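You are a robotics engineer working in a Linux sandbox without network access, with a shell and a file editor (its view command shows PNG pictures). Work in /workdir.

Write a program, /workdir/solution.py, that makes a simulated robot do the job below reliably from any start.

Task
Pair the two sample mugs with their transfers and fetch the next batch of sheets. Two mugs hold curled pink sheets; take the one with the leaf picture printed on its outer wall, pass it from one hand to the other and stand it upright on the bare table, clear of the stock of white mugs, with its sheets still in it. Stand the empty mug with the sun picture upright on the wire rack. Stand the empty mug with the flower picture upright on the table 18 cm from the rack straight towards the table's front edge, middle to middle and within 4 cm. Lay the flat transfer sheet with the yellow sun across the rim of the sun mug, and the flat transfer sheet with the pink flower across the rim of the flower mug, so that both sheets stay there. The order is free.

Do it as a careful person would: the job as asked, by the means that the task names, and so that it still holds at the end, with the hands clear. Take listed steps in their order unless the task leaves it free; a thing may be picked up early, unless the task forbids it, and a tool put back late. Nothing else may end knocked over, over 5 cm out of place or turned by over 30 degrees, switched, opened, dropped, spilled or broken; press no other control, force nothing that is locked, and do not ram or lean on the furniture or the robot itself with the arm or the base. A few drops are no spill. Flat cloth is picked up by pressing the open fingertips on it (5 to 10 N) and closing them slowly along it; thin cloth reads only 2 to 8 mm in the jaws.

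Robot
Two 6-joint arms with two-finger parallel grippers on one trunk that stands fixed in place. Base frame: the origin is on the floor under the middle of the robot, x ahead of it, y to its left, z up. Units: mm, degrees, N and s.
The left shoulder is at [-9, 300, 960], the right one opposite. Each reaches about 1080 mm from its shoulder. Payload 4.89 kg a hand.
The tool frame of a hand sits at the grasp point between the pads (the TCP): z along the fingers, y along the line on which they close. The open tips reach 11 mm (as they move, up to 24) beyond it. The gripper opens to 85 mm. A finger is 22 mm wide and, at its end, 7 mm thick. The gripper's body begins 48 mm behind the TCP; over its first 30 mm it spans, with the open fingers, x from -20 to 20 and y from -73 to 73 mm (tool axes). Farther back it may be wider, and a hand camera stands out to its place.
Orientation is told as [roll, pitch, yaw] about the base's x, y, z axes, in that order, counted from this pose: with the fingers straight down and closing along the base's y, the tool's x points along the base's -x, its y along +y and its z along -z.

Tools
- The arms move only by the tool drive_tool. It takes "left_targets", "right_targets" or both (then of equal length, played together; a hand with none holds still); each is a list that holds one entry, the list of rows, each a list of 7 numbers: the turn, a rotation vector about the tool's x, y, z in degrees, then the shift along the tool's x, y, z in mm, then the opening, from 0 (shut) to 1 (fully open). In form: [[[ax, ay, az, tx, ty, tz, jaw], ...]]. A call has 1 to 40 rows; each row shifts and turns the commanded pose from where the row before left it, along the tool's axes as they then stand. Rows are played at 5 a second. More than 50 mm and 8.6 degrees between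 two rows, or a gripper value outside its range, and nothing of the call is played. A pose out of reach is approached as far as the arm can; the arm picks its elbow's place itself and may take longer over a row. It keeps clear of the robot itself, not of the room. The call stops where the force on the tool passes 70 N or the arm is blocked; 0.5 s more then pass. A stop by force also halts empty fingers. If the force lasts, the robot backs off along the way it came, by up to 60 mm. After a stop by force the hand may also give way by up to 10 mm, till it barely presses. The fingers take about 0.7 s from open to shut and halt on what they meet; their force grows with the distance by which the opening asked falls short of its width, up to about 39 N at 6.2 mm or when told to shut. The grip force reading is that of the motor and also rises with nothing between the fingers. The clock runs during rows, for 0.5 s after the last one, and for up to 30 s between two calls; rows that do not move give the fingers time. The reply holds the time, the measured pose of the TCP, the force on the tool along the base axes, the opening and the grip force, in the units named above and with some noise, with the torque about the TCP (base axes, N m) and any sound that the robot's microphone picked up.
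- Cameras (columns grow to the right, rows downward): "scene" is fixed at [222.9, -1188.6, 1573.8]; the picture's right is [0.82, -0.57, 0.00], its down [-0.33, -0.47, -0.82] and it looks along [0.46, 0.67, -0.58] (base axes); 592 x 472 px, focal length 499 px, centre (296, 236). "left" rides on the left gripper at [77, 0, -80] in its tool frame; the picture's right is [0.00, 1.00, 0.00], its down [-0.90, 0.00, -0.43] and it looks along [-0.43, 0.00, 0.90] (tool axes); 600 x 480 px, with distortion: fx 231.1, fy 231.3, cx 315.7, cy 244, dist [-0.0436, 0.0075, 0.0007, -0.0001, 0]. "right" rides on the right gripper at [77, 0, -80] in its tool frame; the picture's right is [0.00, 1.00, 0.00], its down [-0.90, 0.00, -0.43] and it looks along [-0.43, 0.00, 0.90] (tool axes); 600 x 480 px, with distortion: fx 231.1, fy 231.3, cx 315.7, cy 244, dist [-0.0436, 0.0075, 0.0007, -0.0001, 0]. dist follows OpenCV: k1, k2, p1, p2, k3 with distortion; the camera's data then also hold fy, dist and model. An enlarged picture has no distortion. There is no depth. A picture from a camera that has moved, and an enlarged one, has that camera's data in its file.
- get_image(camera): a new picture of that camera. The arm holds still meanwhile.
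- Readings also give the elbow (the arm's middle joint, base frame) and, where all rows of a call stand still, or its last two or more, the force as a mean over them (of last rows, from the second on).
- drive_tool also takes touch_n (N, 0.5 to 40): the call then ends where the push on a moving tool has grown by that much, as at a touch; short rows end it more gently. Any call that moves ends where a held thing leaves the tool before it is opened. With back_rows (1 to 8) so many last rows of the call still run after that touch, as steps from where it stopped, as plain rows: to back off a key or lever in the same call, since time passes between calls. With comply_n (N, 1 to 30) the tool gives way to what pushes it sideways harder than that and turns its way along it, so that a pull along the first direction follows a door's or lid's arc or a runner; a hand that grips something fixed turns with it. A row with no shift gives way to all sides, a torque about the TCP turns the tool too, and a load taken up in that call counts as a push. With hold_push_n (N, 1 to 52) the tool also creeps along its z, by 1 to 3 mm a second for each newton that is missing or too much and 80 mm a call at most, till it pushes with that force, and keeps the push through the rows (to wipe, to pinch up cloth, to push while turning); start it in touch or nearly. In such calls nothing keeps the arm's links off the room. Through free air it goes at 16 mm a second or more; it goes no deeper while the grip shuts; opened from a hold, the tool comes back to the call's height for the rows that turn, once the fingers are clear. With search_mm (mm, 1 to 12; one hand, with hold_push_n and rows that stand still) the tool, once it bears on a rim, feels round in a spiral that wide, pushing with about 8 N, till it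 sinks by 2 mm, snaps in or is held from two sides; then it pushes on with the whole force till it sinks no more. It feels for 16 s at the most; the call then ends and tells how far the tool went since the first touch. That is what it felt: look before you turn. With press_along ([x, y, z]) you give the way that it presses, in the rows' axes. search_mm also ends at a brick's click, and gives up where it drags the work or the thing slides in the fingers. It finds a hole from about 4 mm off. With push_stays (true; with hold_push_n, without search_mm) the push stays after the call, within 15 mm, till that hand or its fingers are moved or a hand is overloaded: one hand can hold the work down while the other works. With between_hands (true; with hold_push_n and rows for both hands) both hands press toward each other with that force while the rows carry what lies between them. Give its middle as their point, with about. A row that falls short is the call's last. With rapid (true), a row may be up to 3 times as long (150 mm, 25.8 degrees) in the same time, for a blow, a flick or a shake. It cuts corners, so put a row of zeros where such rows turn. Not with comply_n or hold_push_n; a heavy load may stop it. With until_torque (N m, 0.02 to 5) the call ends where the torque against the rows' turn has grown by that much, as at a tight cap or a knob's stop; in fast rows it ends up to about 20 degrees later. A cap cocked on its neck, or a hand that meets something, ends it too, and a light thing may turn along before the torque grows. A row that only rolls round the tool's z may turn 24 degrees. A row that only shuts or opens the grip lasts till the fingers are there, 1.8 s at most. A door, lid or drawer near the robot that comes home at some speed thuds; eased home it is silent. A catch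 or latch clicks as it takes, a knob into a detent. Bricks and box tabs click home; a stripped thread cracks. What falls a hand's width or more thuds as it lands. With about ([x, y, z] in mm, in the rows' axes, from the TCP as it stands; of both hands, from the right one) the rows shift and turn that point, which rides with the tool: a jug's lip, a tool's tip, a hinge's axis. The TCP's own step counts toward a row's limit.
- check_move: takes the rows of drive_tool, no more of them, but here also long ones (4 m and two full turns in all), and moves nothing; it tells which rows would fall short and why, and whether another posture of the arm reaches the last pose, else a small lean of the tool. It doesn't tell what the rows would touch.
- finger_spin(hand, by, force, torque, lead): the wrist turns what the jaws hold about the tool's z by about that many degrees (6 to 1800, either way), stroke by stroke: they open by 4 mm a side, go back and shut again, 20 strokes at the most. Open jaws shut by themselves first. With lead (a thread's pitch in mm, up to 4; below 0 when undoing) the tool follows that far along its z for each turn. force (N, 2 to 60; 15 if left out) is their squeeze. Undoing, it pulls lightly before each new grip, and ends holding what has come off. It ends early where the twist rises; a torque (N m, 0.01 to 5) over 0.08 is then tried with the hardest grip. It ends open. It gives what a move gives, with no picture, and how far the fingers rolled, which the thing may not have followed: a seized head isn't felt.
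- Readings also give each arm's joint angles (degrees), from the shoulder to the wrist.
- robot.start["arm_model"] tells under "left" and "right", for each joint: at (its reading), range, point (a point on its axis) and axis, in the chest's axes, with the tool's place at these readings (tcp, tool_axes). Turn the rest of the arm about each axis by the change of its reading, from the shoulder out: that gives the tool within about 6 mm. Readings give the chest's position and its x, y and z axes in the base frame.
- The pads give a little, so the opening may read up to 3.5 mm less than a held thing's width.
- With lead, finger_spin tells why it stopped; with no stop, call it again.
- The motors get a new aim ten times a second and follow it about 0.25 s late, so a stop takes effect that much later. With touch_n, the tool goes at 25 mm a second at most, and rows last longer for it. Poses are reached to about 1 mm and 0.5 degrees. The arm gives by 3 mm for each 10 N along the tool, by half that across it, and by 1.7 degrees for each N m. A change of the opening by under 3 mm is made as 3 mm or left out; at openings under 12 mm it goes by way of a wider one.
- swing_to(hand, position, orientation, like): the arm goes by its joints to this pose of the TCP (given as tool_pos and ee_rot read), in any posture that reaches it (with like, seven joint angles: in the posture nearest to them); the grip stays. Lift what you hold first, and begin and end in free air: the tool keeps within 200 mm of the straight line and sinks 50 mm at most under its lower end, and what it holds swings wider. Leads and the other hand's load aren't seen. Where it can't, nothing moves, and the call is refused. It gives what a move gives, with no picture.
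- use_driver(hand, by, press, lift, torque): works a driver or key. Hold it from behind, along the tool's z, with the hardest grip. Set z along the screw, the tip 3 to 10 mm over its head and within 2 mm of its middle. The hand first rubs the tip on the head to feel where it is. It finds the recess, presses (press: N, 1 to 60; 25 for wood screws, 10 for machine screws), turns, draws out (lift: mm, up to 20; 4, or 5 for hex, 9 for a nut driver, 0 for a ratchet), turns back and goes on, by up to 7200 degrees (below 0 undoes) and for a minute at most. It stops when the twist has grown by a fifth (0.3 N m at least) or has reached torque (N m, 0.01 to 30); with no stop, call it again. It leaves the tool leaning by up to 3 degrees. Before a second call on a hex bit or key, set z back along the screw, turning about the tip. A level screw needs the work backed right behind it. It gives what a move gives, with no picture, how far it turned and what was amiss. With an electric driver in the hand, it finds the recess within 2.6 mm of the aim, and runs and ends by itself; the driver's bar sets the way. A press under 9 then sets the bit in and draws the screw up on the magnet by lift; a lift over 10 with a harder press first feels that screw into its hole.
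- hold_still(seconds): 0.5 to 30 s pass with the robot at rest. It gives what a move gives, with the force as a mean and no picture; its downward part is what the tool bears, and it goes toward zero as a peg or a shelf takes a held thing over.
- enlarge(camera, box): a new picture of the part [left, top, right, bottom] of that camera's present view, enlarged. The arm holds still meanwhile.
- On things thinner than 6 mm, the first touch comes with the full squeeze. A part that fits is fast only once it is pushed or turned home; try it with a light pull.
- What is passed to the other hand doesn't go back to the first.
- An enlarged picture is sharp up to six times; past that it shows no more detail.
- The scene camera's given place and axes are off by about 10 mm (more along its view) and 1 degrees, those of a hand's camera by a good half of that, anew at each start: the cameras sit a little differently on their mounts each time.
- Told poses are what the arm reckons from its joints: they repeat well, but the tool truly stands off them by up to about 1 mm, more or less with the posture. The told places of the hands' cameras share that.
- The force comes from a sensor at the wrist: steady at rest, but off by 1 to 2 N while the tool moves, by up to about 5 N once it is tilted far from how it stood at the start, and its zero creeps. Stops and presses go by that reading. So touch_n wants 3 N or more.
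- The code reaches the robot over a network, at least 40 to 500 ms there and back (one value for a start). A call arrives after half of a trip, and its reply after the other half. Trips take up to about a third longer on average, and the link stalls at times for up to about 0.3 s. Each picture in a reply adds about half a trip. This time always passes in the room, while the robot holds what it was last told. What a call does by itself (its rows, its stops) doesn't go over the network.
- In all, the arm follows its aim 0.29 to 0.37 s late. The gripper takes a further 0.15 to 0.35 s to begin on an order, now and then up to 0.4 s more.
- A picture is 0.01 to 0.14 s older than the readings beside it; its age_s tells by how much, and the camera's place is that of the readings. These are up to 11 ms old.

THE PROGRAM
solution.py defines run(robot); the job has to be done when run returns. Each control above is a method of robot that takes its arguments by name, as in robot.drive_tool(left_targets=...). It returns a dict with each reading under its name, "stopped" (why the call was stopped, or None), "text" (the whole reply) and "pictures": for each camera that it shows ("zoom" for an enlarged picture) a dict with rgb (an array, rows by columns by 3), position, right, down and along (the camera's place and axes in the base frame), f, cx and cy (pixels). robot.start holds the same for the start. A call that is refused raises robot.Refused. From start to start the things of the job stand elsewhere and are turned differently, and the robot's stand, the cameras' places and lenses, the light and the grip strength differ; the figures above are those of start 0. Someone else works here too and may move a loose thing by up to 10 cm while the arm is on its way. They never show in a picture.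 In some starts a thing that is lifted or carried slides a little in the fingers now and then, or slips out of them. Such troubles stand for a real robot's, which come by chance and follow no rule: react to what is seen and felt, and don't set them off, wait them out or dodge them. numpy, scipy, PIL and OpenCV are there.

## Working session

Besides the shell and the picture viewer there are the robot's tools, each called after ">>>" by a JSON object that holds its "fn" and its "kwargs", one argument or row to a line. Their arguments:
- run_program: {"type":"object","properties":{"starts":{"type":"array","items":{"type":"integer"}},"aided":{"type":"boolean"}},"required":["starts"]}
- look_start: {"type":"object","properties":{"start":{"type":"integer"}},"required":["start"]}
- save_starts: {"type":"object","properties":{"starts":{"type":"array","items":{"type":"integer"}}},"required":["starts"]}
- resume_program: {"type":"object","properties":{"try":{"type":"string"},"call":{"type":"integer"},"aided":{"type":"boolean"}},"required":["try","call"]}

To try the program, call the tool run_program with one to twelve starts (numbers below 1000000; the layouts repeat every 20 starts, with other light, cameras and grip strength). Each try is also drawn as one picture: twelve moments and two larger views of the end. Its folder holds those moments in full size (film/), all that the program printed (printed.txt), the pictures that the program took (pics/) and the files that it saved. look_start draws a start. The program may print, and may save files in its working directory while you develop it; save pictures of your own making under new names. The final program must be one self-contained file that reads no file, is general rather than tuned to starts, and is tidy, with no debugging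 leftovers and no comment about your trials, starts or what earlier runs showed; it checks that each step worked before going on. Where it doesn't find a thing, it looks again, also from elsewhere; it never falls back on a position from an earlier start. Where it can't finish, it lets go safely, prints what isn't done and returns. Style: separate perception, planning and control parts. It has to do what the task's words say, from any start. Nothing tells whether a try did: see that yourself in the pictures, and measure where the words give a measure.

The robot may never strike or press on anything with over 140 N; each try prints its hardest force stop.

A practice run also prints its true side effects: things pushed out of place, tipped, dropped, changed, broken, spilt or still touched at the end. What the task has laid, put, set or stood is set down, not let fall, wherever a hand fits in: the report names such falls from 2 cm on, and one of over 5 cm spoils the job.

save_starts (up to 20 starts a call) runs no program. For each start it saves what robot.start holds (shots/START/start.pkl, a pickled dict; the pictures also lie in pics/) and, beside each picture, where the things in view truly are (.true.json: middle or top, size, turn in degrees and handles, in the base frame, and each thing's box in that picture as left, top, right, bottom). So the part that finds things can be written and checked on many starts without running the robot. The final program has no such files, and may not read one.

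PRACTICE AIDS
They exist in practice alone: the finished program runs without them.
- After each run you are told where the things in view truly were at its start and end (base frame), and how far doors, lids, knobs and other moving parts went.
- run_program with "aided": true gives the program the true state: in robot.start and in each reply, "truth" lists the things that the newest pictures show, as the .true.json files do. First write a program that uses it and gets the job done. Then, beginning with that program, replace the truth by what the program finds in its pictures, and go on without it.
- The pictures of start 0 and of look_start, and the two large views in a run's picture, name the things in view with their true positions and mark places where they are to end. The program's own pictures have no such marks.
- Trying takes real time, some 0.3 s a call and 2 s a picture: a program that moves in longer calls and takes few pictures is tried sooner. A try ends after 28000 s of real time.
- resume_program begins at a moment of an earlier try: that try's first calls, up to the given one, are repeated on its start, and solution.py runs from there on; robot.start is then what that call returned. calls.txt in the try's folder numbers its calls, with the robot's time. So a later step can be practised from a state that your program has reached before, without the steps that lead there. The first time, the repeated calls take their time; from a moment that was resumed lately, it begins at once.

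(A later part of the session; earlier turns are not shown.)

```bash
cd /workdir; R=$(ls -d runs/* | tail -1); sed 's/; the commanded pose.*//; s/the force on the tool changed by as much as was asked/touch/' $R/printed.txt | cut -c1-260 | grep -E "^ |^\[|hand|g=[1-9][0-9]|LEAF"
```

```text
[-55.5, -20.9, 0.0, 141.0, 56.4, 28.0, 113.6]
t=22.9 r p=[510.6, -249.2, 969.3] r=[0.3, 19.9, -179.5] F=[0.8, -0.2, 0.3] M=[0.01, 0.13, 0.0] w=85.1 g=0.0 ['right hand out of reach, approached as far as the arm can: row 14 (row 14: joint 6 at its end (1 is at the shoulder); short by 7.0 mm and 6.0 degrees)
t=24.8 r p=[511.2, -248.6, 969.3] r=[0.3, 19.8, -179.1] F=[-0.2, -0.2, -0.1] M=[0.01, -0.04, -0.01] w=85.1 g=0.1 ['right hand out of reach, approached as far as the arm can: row 1 (row 1: joint 6 at its end (1 is at the shoulder); short by 11.0 mm and 8.0 degr
t=27.2 r p=[511.9, -247.8, 969.5] r=[0.7, 19.6, -179.0] F=[0.3, 0.0, 0.3] M=[-0.04, 0.04, 0.0] w=38.0 g=0.1 ['right hand out of reach, approached as far as the arm can: row 1 (row 1: joint 6 at its end (1 is at the shoulder); short by 10.0 mm and 8.0 degrees)'
t=28.1 r p=[512.7, -247.0, 968.2] r=[0.7, 19.6, -179.0] F=[0.1, -0.3, 0.5] M=[0.02, 0.03, 0.01] w=38.0 g=0.0 ['right hand out of reach, approached as far as the arm can: row 1 (row 1: joint 6 at its end (1 is at the shoulder); short by 10.0 mm and 7.0 degrees)
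t=30.4 r p=[511.8, -246.6, 968.6] r=[0.7, 19.6, -179.0] F=[0.0, -0.2, 0.1] M=[0.01, 0.02, -0.01] w=0.0 g=20.8 
t=31.3 r p=[512.5, -246.0, 968.5] r=[0.7, 19.6, -179.0] F=[0.1, -0.4, 0.0] M=[0.01, 0.01, 0.02] w=0.0 g=21.3 ['right hand out of reach, approached as far as the arm can: row 1 (row 1: joint 6 at its end (1 is at the shoulder); short by 10.0 mm and 8.0 degrees)
    sun mug [679.0, -395.0, 808.0] (-172.0, 0, [760.0, 855.0]) None
t=32.8 r p=[573.4, -246.2, 942.3] r=[1.1, 19.8, -179.4] F=[-0.1, 0.0, 0.2] M=[-0.02, -0.02, -0.02] w=0.0 g=20.8 ['right hand out of reach, approached as far as the arm can: row 4 (row 4: joint 6 at its end (1 is at the shoulder); short by 23.0 mm and 1.0 degre
    sun mug [679.0, -395.0, 808.0] (-172.0, 0, [760.0, 855.0]) None
t=39.6 r p=[770.3, -36.5, 875.4] r=[1.2, 19.8, -179.4] F=[-0.2, -0.7, 0.1] M=[0.07, -0.04, 0.02] w=0.0 g=20.5 
t=42.1 r p=[769.3, -38.0, 862.5] r=[1.1, 19.8, -179.4] F=[0.3, -0.4, 0.1] M=[0.01, 0.02, 0.01] w=0.0 g=21.2 
t=47.8 r p=[773.4, -39.0, 932.6] r=[3.8, 19.4, -164.8] F=[0.3, -0.2, -0.1] M=[-0.01, 0.01, 0.0] w=85.1 g=0.1 ['right hand out of reach, approached as far as the arm can: row 3 (row 3: joint 6 at its end (1 is at the shoulder); short by 4.0 mm and 8.0 degrees)'
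    sun mug [679.0, -395.0, 808.0] (-172.0, 0, [760.0, 855.0]) None
t=49.6 r p=[773.4, -39.0, 932.6] r=[3.8, 19.4, -164.9] F=[0.0, -0.1, -0.3] M=[-0.03, -0.04, -0.02] w=85.1 g=0.1 ['right hand out of reach, approached as far as the arm can: row 1 (row 1: joint 6 at its end (1 is at the shoulder); short by 19.0 mm and 8.0 degre
t=52.1 r p=[773.4, -39.0, 932.6] r=[3.8, 19.4, -164.9] F=[0.2, 0.1, -0.3] M=[-0.07, -0.01, -0.03] w=38.3 g=0.0 ['right hand out of reach, approached as far as the arm can: row 1 (row 1: joint 6 at its end (1 is at the shoulder); short by 17.0 mm and 8.0 degree
t=53.0 r p=[773.4, -39.0, 932.6] r=[3.8, 19.4, -164.9] F=[0.1, -0.2, -0.6] M=[-0.02, -0.04, -0.01] w=38.3 g=0.1 ['right hand out of reach, approached as far as the arm can: row 1 (row 1: joint 6 at its end (1 is at the shoulder); short by 10.0 mm and 4.0 degre
t=55.0 r p=[773.4, -39.0, 932.6] r=[3.8, 19.4, -164.9] F=[-0.1, 0.0, 0.0] M=[-0.05, -0.03, -0.03] w=0.0 g=19.3 
t=55.9 r p=[773.4, -39.0, 932.6] r=[3.8, 19.4, -164.9] F=[-0.1, 0.2, -0.2] M=[-0.06, -0.05, -0.03] w=0.0 g=18.6 ['right hand out of reach, approached as far as the arm can: row 1 (row 1: joint 6 at its end (1 is at the shoulder); short by 10.0 mm and 5.0 degre
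    flower mug [897.0, -410.0, 808.0] (0.0, 0, [760.0, 855.0]) None
t=56.9 r p=[778.1, -49.3, 929.7] r=[3.8, 19.3, -165.4] F=[0.2, 0.1, 0.3] M=[-0.04, 0.04, 0.01] w=0.0 g=19.1 ['right hand out of reach, approached as far as the arm can: row 1 (row 1: joint 6 at its end (1 is at the shoulder); short by 13.0 mm and 1.0 degrees)'
    flower mug [897.0, -410.0, 808.0] (0.0, 0, [760.0, 855.0]) None
t=61.4 r p=[612.4, -30.8, 857.4] r=[3.8, 19.4, -165.4] F=[0.9, 0.2, 0.0] M=[-0.05, 0.11, 0.0] w=0.0 g=18.5 
t=64.3 r p=[612.1, -30.1, 842.1] r=[3.8, 19.3, -165.4] F=[0.4, -0.3, 0.4] M=[0.02, 0.08, 0.01] w=0.0 g=19.2 
t=69.6 r p=[612.0, -30.2, 909.7] r=[5.1, 18.8, -158.7] F=[0.4, -0.1, -0.3] M=[-0.02, 0.03, -0.01] w=85.1 g=0.2 ['right hand out of reach, approached as far as the arm can: row 2 (row 2: joint 6 at its end (1 is at the shoulder); short by 4.0 mm and 8.0 degrees
    flower mug [897.0, -410.0, 808.0] (0.0, 0, [760.0, 855.0]) None
t=71.4 r p=[612.0, -30.2, 909.7] r=[5.1, 18.8, -158.8] F=[0.4, -0.2, -0.1] M=[-0.02, 0.03, -0.02] w=85.1 g=0.1 ['right hand out of reach, approached as far as the arm can: row 1 (row 1: joint 6 at its end (1 is at the shoulder); short by 12.0 mm and 8.0 degree
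t=73.9 r p=[611.5, -29.6, 909.8] r=[5.1, 18.7, -158.7] F=[1.1, -0.2, -0.2] M=[0.0, 0.11, 0.0] w=43.2 g=0.0 ['right hand out of reach, approached as far as the arm can: row 1 (row 1: joint 6 at its end (1 is at the shoulder); short by 13.0 mm and 8.0 degrees)']
t=77.2 r p=[603.0, -46.2, 897.3] r=[5.4, 18.3, -159.7] F=[0.9, 0.3, 0.0] M=[-0.05, 0.11, -0.01] w=43.2 g=0.0 ['right hand out of reach, approached as far as the arm can: row 13 (row 13: joint 6 at its end (1 is at the shoulder); short by 4.0 mm and 1.0 degrees
t=80.3 r p=[595.1, -61.1, 886.5] r=[5.4, 18.4, -160.2] F=[0.8, 0.4, -0.2] M=[-0.06, 0.1, -0.01] w=43.2 g=0.0 ['right hand out of reach, approached as far as the arm can: row 12 (row 12: joint 6 at its end (1 is at the shoulder); short by 4.0 mm and 1.0 degrees
t=83.4 r p=[586.3, -76.5, 875.6] r=[5.8, 18.6, -161.0] F=[0.5, 0.1, 0.2] M=[-0.02, 0.08, 0.0] w=43.2 g=0.0 ['right hand out of reach, approached as far as the arm can: row 12 (row 12: joint 6 at its end (1 is at the shoulder); short by 4.0 mm and 1.0 degrees)'
t=86.2 r p=[578.7, -89.8, 865.1] r=[5.8, 18.6, -162.1] F=[0.4, 0.1, 0.3] M=[-0.03, 0.07, -0.02] w=43.2 g=0.0 ['right hand out of reach, approached as far as the arm can: row 11 (row 11: joint 6 at its end (1 is at the shoulder); short by 4.0 mm and 1.0 degrees
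t=87.1 r p=[578.6, -89.8, 865.1] r=[5.8, 18.6, -162.1] F=[0.5, 0.2, 0.5] M=[-0.05, 0.09, -0.02] w=43.2 g=0.1 ['right hand out of reach, approached as far as the arm can: row 1 (row 1: joint 6 at its end (1 is at the shoulder); short by 9.0 mm and 7.0 degrees)'
t=89.7 r p=[578.6, -90.0, 885.2] r=[5.8, 18.6, -162.1] F=[0.4, -0.1, -0.6] M=[-0.04, 0.01, -0.01] w=84.8 g=0.1 ['right hand out of reach, approached as far as the arm can: row 1 (row 1: joint 6 at its end (1 is at the shoulder); short by 8.0 mm and 8.0 degrees
    flower transfer sheet [510.0, -260.0, 760.0] [[470.0, -210.0, 760.0], [457.0, -297.0, 760.0], [550.0, -310.0, 760.0], [563.0, -223.0, 760.0]] 1.0
t=91.6 r p=[577.2, -90.1, 885.3] r=[5.8, 18.6, -162.1] F=[0.8, 0.2, -0.1] M=[-0.07, 0.1, -0.01] w=84.8 g=0.2 ['right hand out of reach, approached as far as the arm can: row 1 (row 1: joint 6 at its end (1 is at the shoulder); short by 20.0 mm and 8.0 degrees)
t=93.7 l p=[392.8, 126.7, 976.9] r=[76.7, 9.3, -165.8] F=[-0.7, -0.2, 0.7] M=[0.06, 0.0, 0.22] w=29.7 g=0.0 ['left hand out of reach, approached as far as the arm can: row 6 (row 6: joint 6 at its end (1 is at the shoulder); short by 18.0 mm and 1.0 degrees)']
t=94.5 l p=[391.4, 125.4, 974.7] r=[76.8, 9.2, -166.3] F=[-0.8, -0.5, 0.3] M=[0.02, -0.02, 0.24] w=29.7 g=0.0 ['left hand out of reach, approached as far as the arm can: row 1 (row 1: joint 6 at its end (1 is at the shoulder); short by 17.0 mm and 0.0 degrees)
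t=95.4 l p=[390.6, 124.6, 972.3] r=[76.7, 9.2, -166.3] F=[-0.6, -0.7, 0.5] M=[0.06, -0.01, 0.23] w=29.7 g=0.1 ['left hand out of reach, approached as far as the arm can: row 1 (row 1: joint 6 at its end (1 is at the shoulder); short by 6.0 mm and 0.0 degrees)'
t=96.3 l p=[390.2, 122.5, 971.6] r=[76.7, 9.2, -166.8] F=[-0.8, -0.5, 0.1] M=[0.01, -0.03, 0.25] w=29.7 g=0.1 ['left hand out of reach, approached as far as the arm can: row 1 (row 1: joint 6 at its end (1 is at the shoulder); short by 6.0 mm and 0.0 degrees)'
t=98.4 l p=[390.2, 122.4, 971.5] r=[76.7, 9.2, -166.8] F=[-0.7, -0.6, 0.4] M=[0.05, -0.01, 0.24] w=0.0 g=21.2 
t=99.3 l p=[389.7, 121.4, 971.6] r=[76.7, 9.3, -166.8] F=[-0.6, -0.5, 0.1] M=[0.0, -0.01, 0.22] w=0.0 g=21.6 ['left hand out of reach, approached as far as the arm can: row 1 (row 1: joint 6 at its end (1 is at the shoulder); short by 18.0 mm and 0.0 degrees)'
t=100.2 l p=[389.7, 121.5, 971.6] r=[76.7, 9.2, -166.8] F=[-0.6, -0.7, 0.2] M=[0.02, -0.01, 0.23] w=0.0 g=21.3 ['left hand out of reach, approached as far as the arm can: row 1 (row 1: joint 6 at its end (1 is at the shoulder); short by 24.0 mm and 1.0 degrees
    flower transfer sheet [510.0, -260.0, 760.0] [[470.0, -210.0, 760.0], [457.0, -297.0, 760.0], [550.0, -310.0, 760.0], [563.0, -223.0, 760.0]] 1.0
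t=101.1 l p=[391.3, 120.3, 970.3] r=[76.7, 9.2, -167.4] F=[-1.1, -0.7, 0.4] M=[0.04, -0.02, 0.28] w=0.0 g=21.0 ['left hand out of reach, approached as far as the arm can: row 1 (row 1: joint 6 at its end (1 is at the shoulder); short by 5.0 mm and 0.0 degrees)
t=102.0 l p=[392.0, 119.7, 970.3] r=[76.7, 9.2, -167.4] F=[-0.9, -0.6, 0.5] M=[0.04, -0.01, 0.26] w=0.0 g=20.8 ['left hand out of reach, approached as far as the arm can: row 1 (row 1: joint 6 at its end (1 is at the shoulder); short by 5.0 mm and 0.0 degrees)
t=102.9 l p=[393.1, 119.1, 970.3] r=[76.8, 9.3, -167.9] F=[-1.5, -0.9, 0.4] M=[0.04, -0.03, 0.35] w=0.0 g=21.5 ['left hand out of reach, approached as far as the arm can: row 1 (row 1: joint 6 at its end (1 is at the shoulder); short by 5.0 mm and 0.0 degrees)
    flower transfer sheet [510.0, -260.0, 760.0] [[470.0, -210.0, 760.0], [457.0, -297.0, 760.0], [550.0, -310.0, 760.0], [563.0, -223.0, 760.0]] 1.0
t=104.0 l p=[394.8, 117.7, 969.5] r=[76.7, 9.3, -167.9] F=[-1.7, -0.3, -0.1] M=[-0.04, -0.07, 0.36] w=0.0 g=20.8 ['left hand out of reach, approached as far as the arm can: row 2 (row 2: joint 6 at its end (1 is at the shoulder); short by 6.0 mm and 0.0 degree
t=105.1 l p=[396.2, 116.5, 968.4] r=[77.1, 9.6, -168.3] F=[-1.2, -0.4, 0.4] M=[0.03, -0.03, 0.3] w=0.0 g=21.0 ['left hand out of reach, approached as far as the arm can: row 2 (row 2: joint 6 at its end (1 is at the shoulder); short by 6.0 mm and 0.0 degrees)'
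t=106.2 l p=[397.6, 115.0, 967.5] r=[77.5, 9.2, -168.8] F=[-1.1, -0.2, 0.4] M=[0.01, -0.02, 0.27] w=0.0 g=21.2 ['left hand out of reach, approached as far as the arm can: row 2 (row 2: joint 6 at its end (1 is at the shoulder); short by 6.0 mm and 0.0 degrees)
t=107.3 l p=[398.7, 114.6, 966.7] r=[77.5, 9.2, -168.8] F=[-1.2, -0.6, 0.3] M=[0.02, -0.03, 0.3] w=0.0 g=21.0 ['left hand out of reach, approached as far as the arm can: row 2 (row 2: joint 6 at its end (1 is at the shoulder); short by 6.0 mm and 0.0 degrees)'
    flower transfer sheet [510.0, -260.0, 760.0] [[470.0, -210.0, 760.0], [457.0, -297.0, 760.0], [550.0, -310.0, 760.0], [563.0, -223.0, 760.0]] 1.0
t=110.1 l p=[400.3, 113.5, 965.4] r=[77.5, 9.2, -169.3] F=[-1.1, -0.6, 0.2] M=[0.02, -0.03, 0.3] w=20.8 g=0.1 ['left hand out of reach, approached as far as the arm can: row 1 (row 1: joint 6 at its end (1 is at the shoulder); short by 9.0 mm and 0.0 degrees)'
t=111.0 l p=[401.0, 112.7, 965.6] r=[77.4, 9.2, -169.3] F=[-0.8, -0.6, 0.5] M=[0.05, -0.02, 0.25] w=20.8 g=0.1 ['left hand out of reach, approached as far as the arm can: row 1 (row 1: joint 6 at its end (1 is at the shoulder); short by 9.0 mm and 0.0 degrees)
    flower transfer sheet [510.0, -260.0, 760.0] [[470.0, -210.0, 760.0], [457.0, -297.0, 760.0], [550.0, -310.0, 760.0], [563.0, -223.0, 760.0]] 1.0
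    flower mug [897.0, -410.0, 808.0] (0.0, 0, [760.0, 855.0]) None
t=112.0 l p=[401.6, 112.1, 965.7] r=[77.5, 9.2, -169.3] F=[-0.7, -0.3, 0.2] M=[0.0, -0.02, 0.22] w=20.8 g=0.1 ['left hand out of reach, approached as far as the arm can: row 1 (row 1: joint 6 at its end (1 is at the shoulder); short by 38.0 mm and 0.0 degrees)
t=112.9 r p=[577.6, -89.9, 885.6] r=[5.8, 18.6, -162.1] F=[0.3, 0.2, -0.2] M=[-0.06, 0.03, -0.01] w=84.8 g=0.0 ['right hand out of reach, approached as far as the arm can: row 1 (row 1: joint 6 at its end (1 is at the shoulder); short by 15.0 mm and 8.0 degree
t=115.4 r p=[576.6, -89.3, 885.6] r=[5.8, 18.6, -162.1] F=[0.6, 0.3, -0.3] M=[-0.06, 0.02, -0.01] w=43.2 g=0.1 ['right hand out of reach, approached as far as the arm can: row 1 (row 1: joint 6 at its end (1 is at the shoulder); short by 15.0 mm and 8.0 degree
t=117.7 r p=[574.1, -100.4, 880.9] r=[6.5, 18.5, -162.3] F=[0.6, 0.2, -0.2] M=[-0.05, 0.07, 0.0] w=43.2 g=0.0 ['right hand out of reach, approached as far as the arm can: row 8 (row 8: joint 6 at its end (1 is at the shoulder); short by 4.0 mm and 1.0 degrees)
t=120.0 r p=[571.1, -111.1, 875.1] r=[6.5, 18.5, -163.3] F=[0.6, 0.2, 0.2] M=[-0.04, 0.11, -0.03] w=43.2 g=0.1 ['right hand out of reach, approached as far as the arm can: row 8 (row 8: joint 6 at its end (1 is at the shoulder); short by 4.0 mm and 1.0 degrees
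t=122.3 r p=[568.1, -121.6, 870.5] r=[6.5, 18.6, -164.4] F=[0.4, 0.5, 0.0] M=[-0.08, 0.07, -0.04] w=43.2 g=0.1 ['right hand out of reach, approached as far as the arm can: row 8 (row 8: joint 6 at its end (1 is at the shoulder); short by 4.0 mm and 1.0 degrees
t=124.5 r p=[565.4, -132.6, 865.4] r=[6.5, 18.6, -164.9] F=[0.6, 0.4, -0.1] M=[-0.06, 0.08, -0.03] w=43.2 g=0.1 ['right hand out of reach, approached as far as the arm can: row 8 (row 8: joint 6 at its end (1 is at the shoulder); short by 4.0 mm and 1.0 degree
t=126.8 r p=[561.9, -142.6, 860.2] r=[6.5, 18.5, -165.9] F=[0.3, 0.4, -0.1] M=[-0.06, 0.03, -0.01] w=43.2 g=0.0 ['right hand out of reach, approached as far as the arm can: row 8 (row 8: joint 6 at its end (1 is at the shoulder); short by 4.0 mm and 1.0 degree
t=127.7 r p=[561.2, -142.2, 860.2] r=[6.5, 18.5, -165.9] F=[0.4, 0.7, 0.0] M=[-0.1, 0.03, -0.04] w=43.2 g=0.1 ['right hand out of reach, approached as far as the arm can: row 1 (row 1: joint 6 at its end (1 is at the shoulder); short by 7.0 mm and 8.0 degrees)
t=130.3 r p=[561.1, -142.2, 880.6] r=[6.5, 18.5, -165.9] F=[0.8, 0.4, -0.4] M=[-0.09, 0.07, -0.05] w=85.1 g=0.1 ['right hand out of reach, approached as far as the arm can: row 1 (row 1: joint 6 at its end (1 is at the shoulder); short by 6.0 mm and 8.0 degree
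    sun transfer sheet [520.0, -400.0, 760.0] [[469.0, -361.0, 760.0], [478.0, -449.0, 760.0], [571.0, -439.0, 760.0], [562.0, -351.0, 760.0]] 1.0
t=132.2 r p=[560.0, -141.5, 880.7] r=[6.5, 18.5, -165.9] F=[0.4, 0.1, 0.0] M=[-0.03, 0.04, -0.02] w=85.1 g=0.2 ['right hand out of reach, approached as far as the arm can: row 1 (row 1: joint 6 at its end (1 is at the shoulder); short by 18.0 mm and 8.0 degree
t=133.7 l p=[400.7, 109.3, 964.7] r=[77.5, 9.2, -169.8] F=[-0.7, -0.6, 0.5] M=[0.07, -0.01, 0.24] w=30.0 g=0.1 ['left hand out of reach, approached as far as the arm can: row 1 (row 1: joint 6 at its end (1 is at the shoulder); short by 36.0 mm and 2.0 degrees
t=134.6 l p=[399.8, 107.8, 964.0] r=[77.2, 9.5, -170.2] F=[-0.9, -1.1, 1.0] M=[0.14, 0.0, 0.26] w=30.0 g=0.1 ['left hand out of reach, approached as far as the arm can: row 1 (row 1: joint 6 at its end (1 is at the shoulder); short by 18.0 mm and 0.0 degrees)'
t=135.5 l p=[399.7, 106.5, 962.7] r=[77.3, 9.5, -170.3] F=[-1.1, -1.2, 0.1] M=[0.01, -0.05, 0.29] w=30.0 g=0.1 ['left hand out of reach, approached as far as the arm can: row 1 (row 1: joint 6 at its end (1 is at the shoulder); short by 6.0 mm and 0.0 degrees)
t=136.4 l p=[399.0, 105.6, 961.1] r=[77.3, 9.5, -170.8] F=[-0.4, -0.3, 0.1] M=[-0.01, -0.01, 0.19] w=30.0 g=0.1 ['left hand out of reach, approached as far as the arm can: row 1 (row 1: joint 6 at its end (1 is at the shoulder); short by 6.0 mm and 0.0 degrees
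t=138.5 l p=[399.1, 105.7, 961.0] r=[77.3, 9.5, -170.8] F=[-0.4, -0.3, 0.6] M=[0.06, 0.0, 0.19] w=0.0 g=21.0 
t=139.4 l p=[398.7, 103.9, 961.0] r=[77.3, 9.5, -170.8] F=[-0.6, -0.3, 0.7] M=[0.08, 0.0, 0.21] w=0.0 g=21.4 ['left hand out of reach, approached as far as the arm can: row 1 (row 1: joint 6 at its end (1 is at the shoulder); short by 19.0 mm and 0.0 degrees)'
t=140.4 l p=[399.4, 103.3, 961.1] r=[77.3, 9.4, -171.3] F=[-0.6, -0.6, 0.8] M=[0.1, 0.01, 0.22] w=0.0 g=20.6 ['left hand out of reach, approached as far as the arm can: row 1 (row 1: joint 6 at its end (1 is at the shoulder); short by 24.0 mm and 1.0 degrees)'
    sun transfer sheet [520.0, -400.0, 760.0] [[469.0, -361.0, 760.0], [478.0, -449.0, 760.0], [571.0, -439.0, 760.0], [562.0, -351.0, 760.0]] 1.0
t=141.3 l p=[399.3, 102.0, 961.2] r=[77.2, 9.5, -171.3] F=[-0.9, -0.4, 0.9] M=[0.11, 0.0, 0.26] w=0.0 g=21.1 ['left hand out of reach, approached as far as the arm can: row 1 (row 1: joint 6 at its end (1 is at the shoulder); short by 5.0 mm and 0.0 degrees)']
t=142.2 l p=[399.3, 102.1, 961.1] r=[77.3, 9.5, -171.3] F=[-1.1, -0.2, 0.9] M=[0.1, -0.01, 0.26] w=0.0 g=21.2 ['left hand out of reach, approached as far as the arm can: row 1 (row 1: joint 6 at its end (1 is at the shoulder); short by 5.0 mm and 0.0 degrees)'
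t=143.1 l p=[399.6, 100.5, 960.3] r=[77.3, 9.5, -171.8] F=[-1.4, -0.6, 0.7] M=[0.1, -0.03, 0.31] w=0.0 g=20.8 ['left hand out of reach, approached as far as the arm can: row 1 (row 1: joint 6 at its end (1 is at the shoulder); short by 5.0 mm and 0.0 degrees)'
    sun transfer sheet [520.0, -400.0, 760.0] [[469.0, -361.0, 760.0], [478.0, -449.0, 760.0], [571.0, -439.0, 760.0], [562.0, -351.0, 760.0]] 1.0
t=144.2 l p=[400.8, 98.7, 959.4] r=[77.6, 9.9, -172.2] F=[-1.7, -0.3, 0.8] M=[0.09, -0.04, 0.36] w=0.0 g=20.4 ['left hand out of reach, approached as far as the arm can: row 2 (row 2: joint 6 at its end (1 is at the shoulder); short by 6.0 mm and 0.0 degrees)'
t=145.3 l p=[400.9, 97.3, 958.4] r=[78.0, 9.5, -172.1] F=[-1.4, -0.6, 0.5] M=[0.07, -0.04, 0.32] w=0.0 g=21.4 ['left hand out of reach, approached as far as the arm can: row 2 (row 2: joint 6 at its end (1 is at the shoulder); short by 6.0 mm and 0.0 degrees)'
t=146.4 l p=[401.3, 96.2, 957.3] r=[78.0, 9.5, -172.6] F=[-0.8, -0.6, 1.0] M=[0.13, 0.0, 0.24] w=0.0 g=20.8 ['left hand out of reach, approached as far as the arm can: row 2 (row 2: joint 6 at its end (1 is at the shoulder); short by 6.0 mm and 0.0 degrees)']
t=147.5 l p=[400.5, 94.1, 955.7] r=[78.0, 9.5, -172.6] F=[-0.9, -0.6, 1.1] M=[0.15, 0.0, 0.26] w=0.0 g=21.4 ['left hand out of reach, approached as far as the arm can: row 2 (row 2: joint 6 at its end (1 is at the shoulder); short by 6.0 mm and 0.0 degrees)']
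    sun transfer sheet [520.0, -400.0, 760.0] [[469.0, -361.0, 760.0], [478.0, -449.0, 760.0], [571.0, -439.0, 760.0], [562.0, -351.0, 760.0]] 1.0
t=150.1 l p=[401.0, 92.4, 955.9] r=[78.0, 9.5, -173.1] F=[-1.2, -0.5, 0.7] M=[0.09, -0.02, 0.29] w=20.8 g=0.0 ['left hand out of reach, approached as far as the arm can: row 1 (row 1: joint 6 at its end (1 is at the shoulder); short by 9.0 mm and 0.0 degrees)'
t=151.0 l p=[401.9, 92.0, 954.8] r=[78.0, 9.5, -173.2] F=[-0.8, -0.5, 0.7] M=[0.09, -0.02, 0.25] w=20.8 g=0.2 ['left hand out of reach, approached as far as the arm can: row 1 (row 1: joint 6 at its end (1 is at the shoulder); short by 9.0 mm and 0.0 degrees)'
    sun transfer sheet [520.0, -400.0, 760.0] [[469.0, -361.0, 760.0], [478.0, -449.0, 760.0], [571.0, -439.0, 760.0], [562.0, -351.0, 760.0]] 1.0
    sun mug [679.0, -395.0, 808.0] (-172.0, 0, [760.0, 855.0]) None
t=152.0 l p=[401.9, 90.4, 954.9] r=[78.1, 9.5, -173.7] F=[-1.1, -0.7, 0.5] M=[0.07, -0.02, 0.27] w=20.8 g=0.0 ['left hand out of reach, approached as far as the arm can: row 1 (row 1: joint 6 at its end (1 is at the shoulder); short by 36.0 mm and 0.0 degrees)
t=152.9 r p=[560.8, -140.7, 881.5] r=[7.0, 18.5, -165.7] F=[0.0, 0.0, -0.2] M=[-0.03, -0.04, -0.03] w=85.1 g=0.0 ['right hand out of reach, approached as far as the arm can: row 1 (row 1: joint 6 at its end (1 is at the shoulder); short by 11.0 mm and 8.0 degr
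LEAF
t=154.8 r p=[559.8, -140.0, 881.6] r=[7.0, 18.4, -165.7] F=[0.8, 0.1, -0.2] M=[-0.02, 0.07, -0.03] w=85.1 g=0.2 ['right hand out of reach, approached as far as the arm can: row 1 (row 1: joint 6 at its end (1 is at the shoulder); short by 16.0 mm and 8.0 degre
t=155.7 r p=[559.4, -140.7, 882.7] r=[7.0, 18.4, -165.7] F=[0.5, 0.1, 0.1] M=[-0.03, 0.05, -0.02] w=85.1 g=0.1 ['right hand out of reach, approached as far as the arm can: row 1 (row 1: joint 6 at its end (1 is at the shoulder); short by 37.0 mm and 8.0 degree
t=164.9 r p=[764.5, -907.0, 1056.1] r=[-5.1, 19.6, 130.3] F=[0.1, 0.1, -0.4] M=[-0.04, -0.02, 0.01] w=85.1 g=0.1 ['right hand out of reach, approached as far as the arm can: row 11 (row 11: joint 6 at its end (1 is at the shoulder); short by 5.0 mm and 5.0 deg
[-44.6, 40.6, 0.0, 54.3, 114.9, 86.6, -175.3]
t=167.4 r p=[768.1, -906.8, 1054.0] r=[-5.1, 19.6, 130.4] F=[0.0, -0.3, -0.1] M=[0.02, 0.0, 0.01] w=30.4 g=0.1 ['right hand out of reach, approached as far as the arm can: row 1 (row 1: joint 6 at its end (1 is at the shoulder); short by 23.0 mm and 7.0 degree
```

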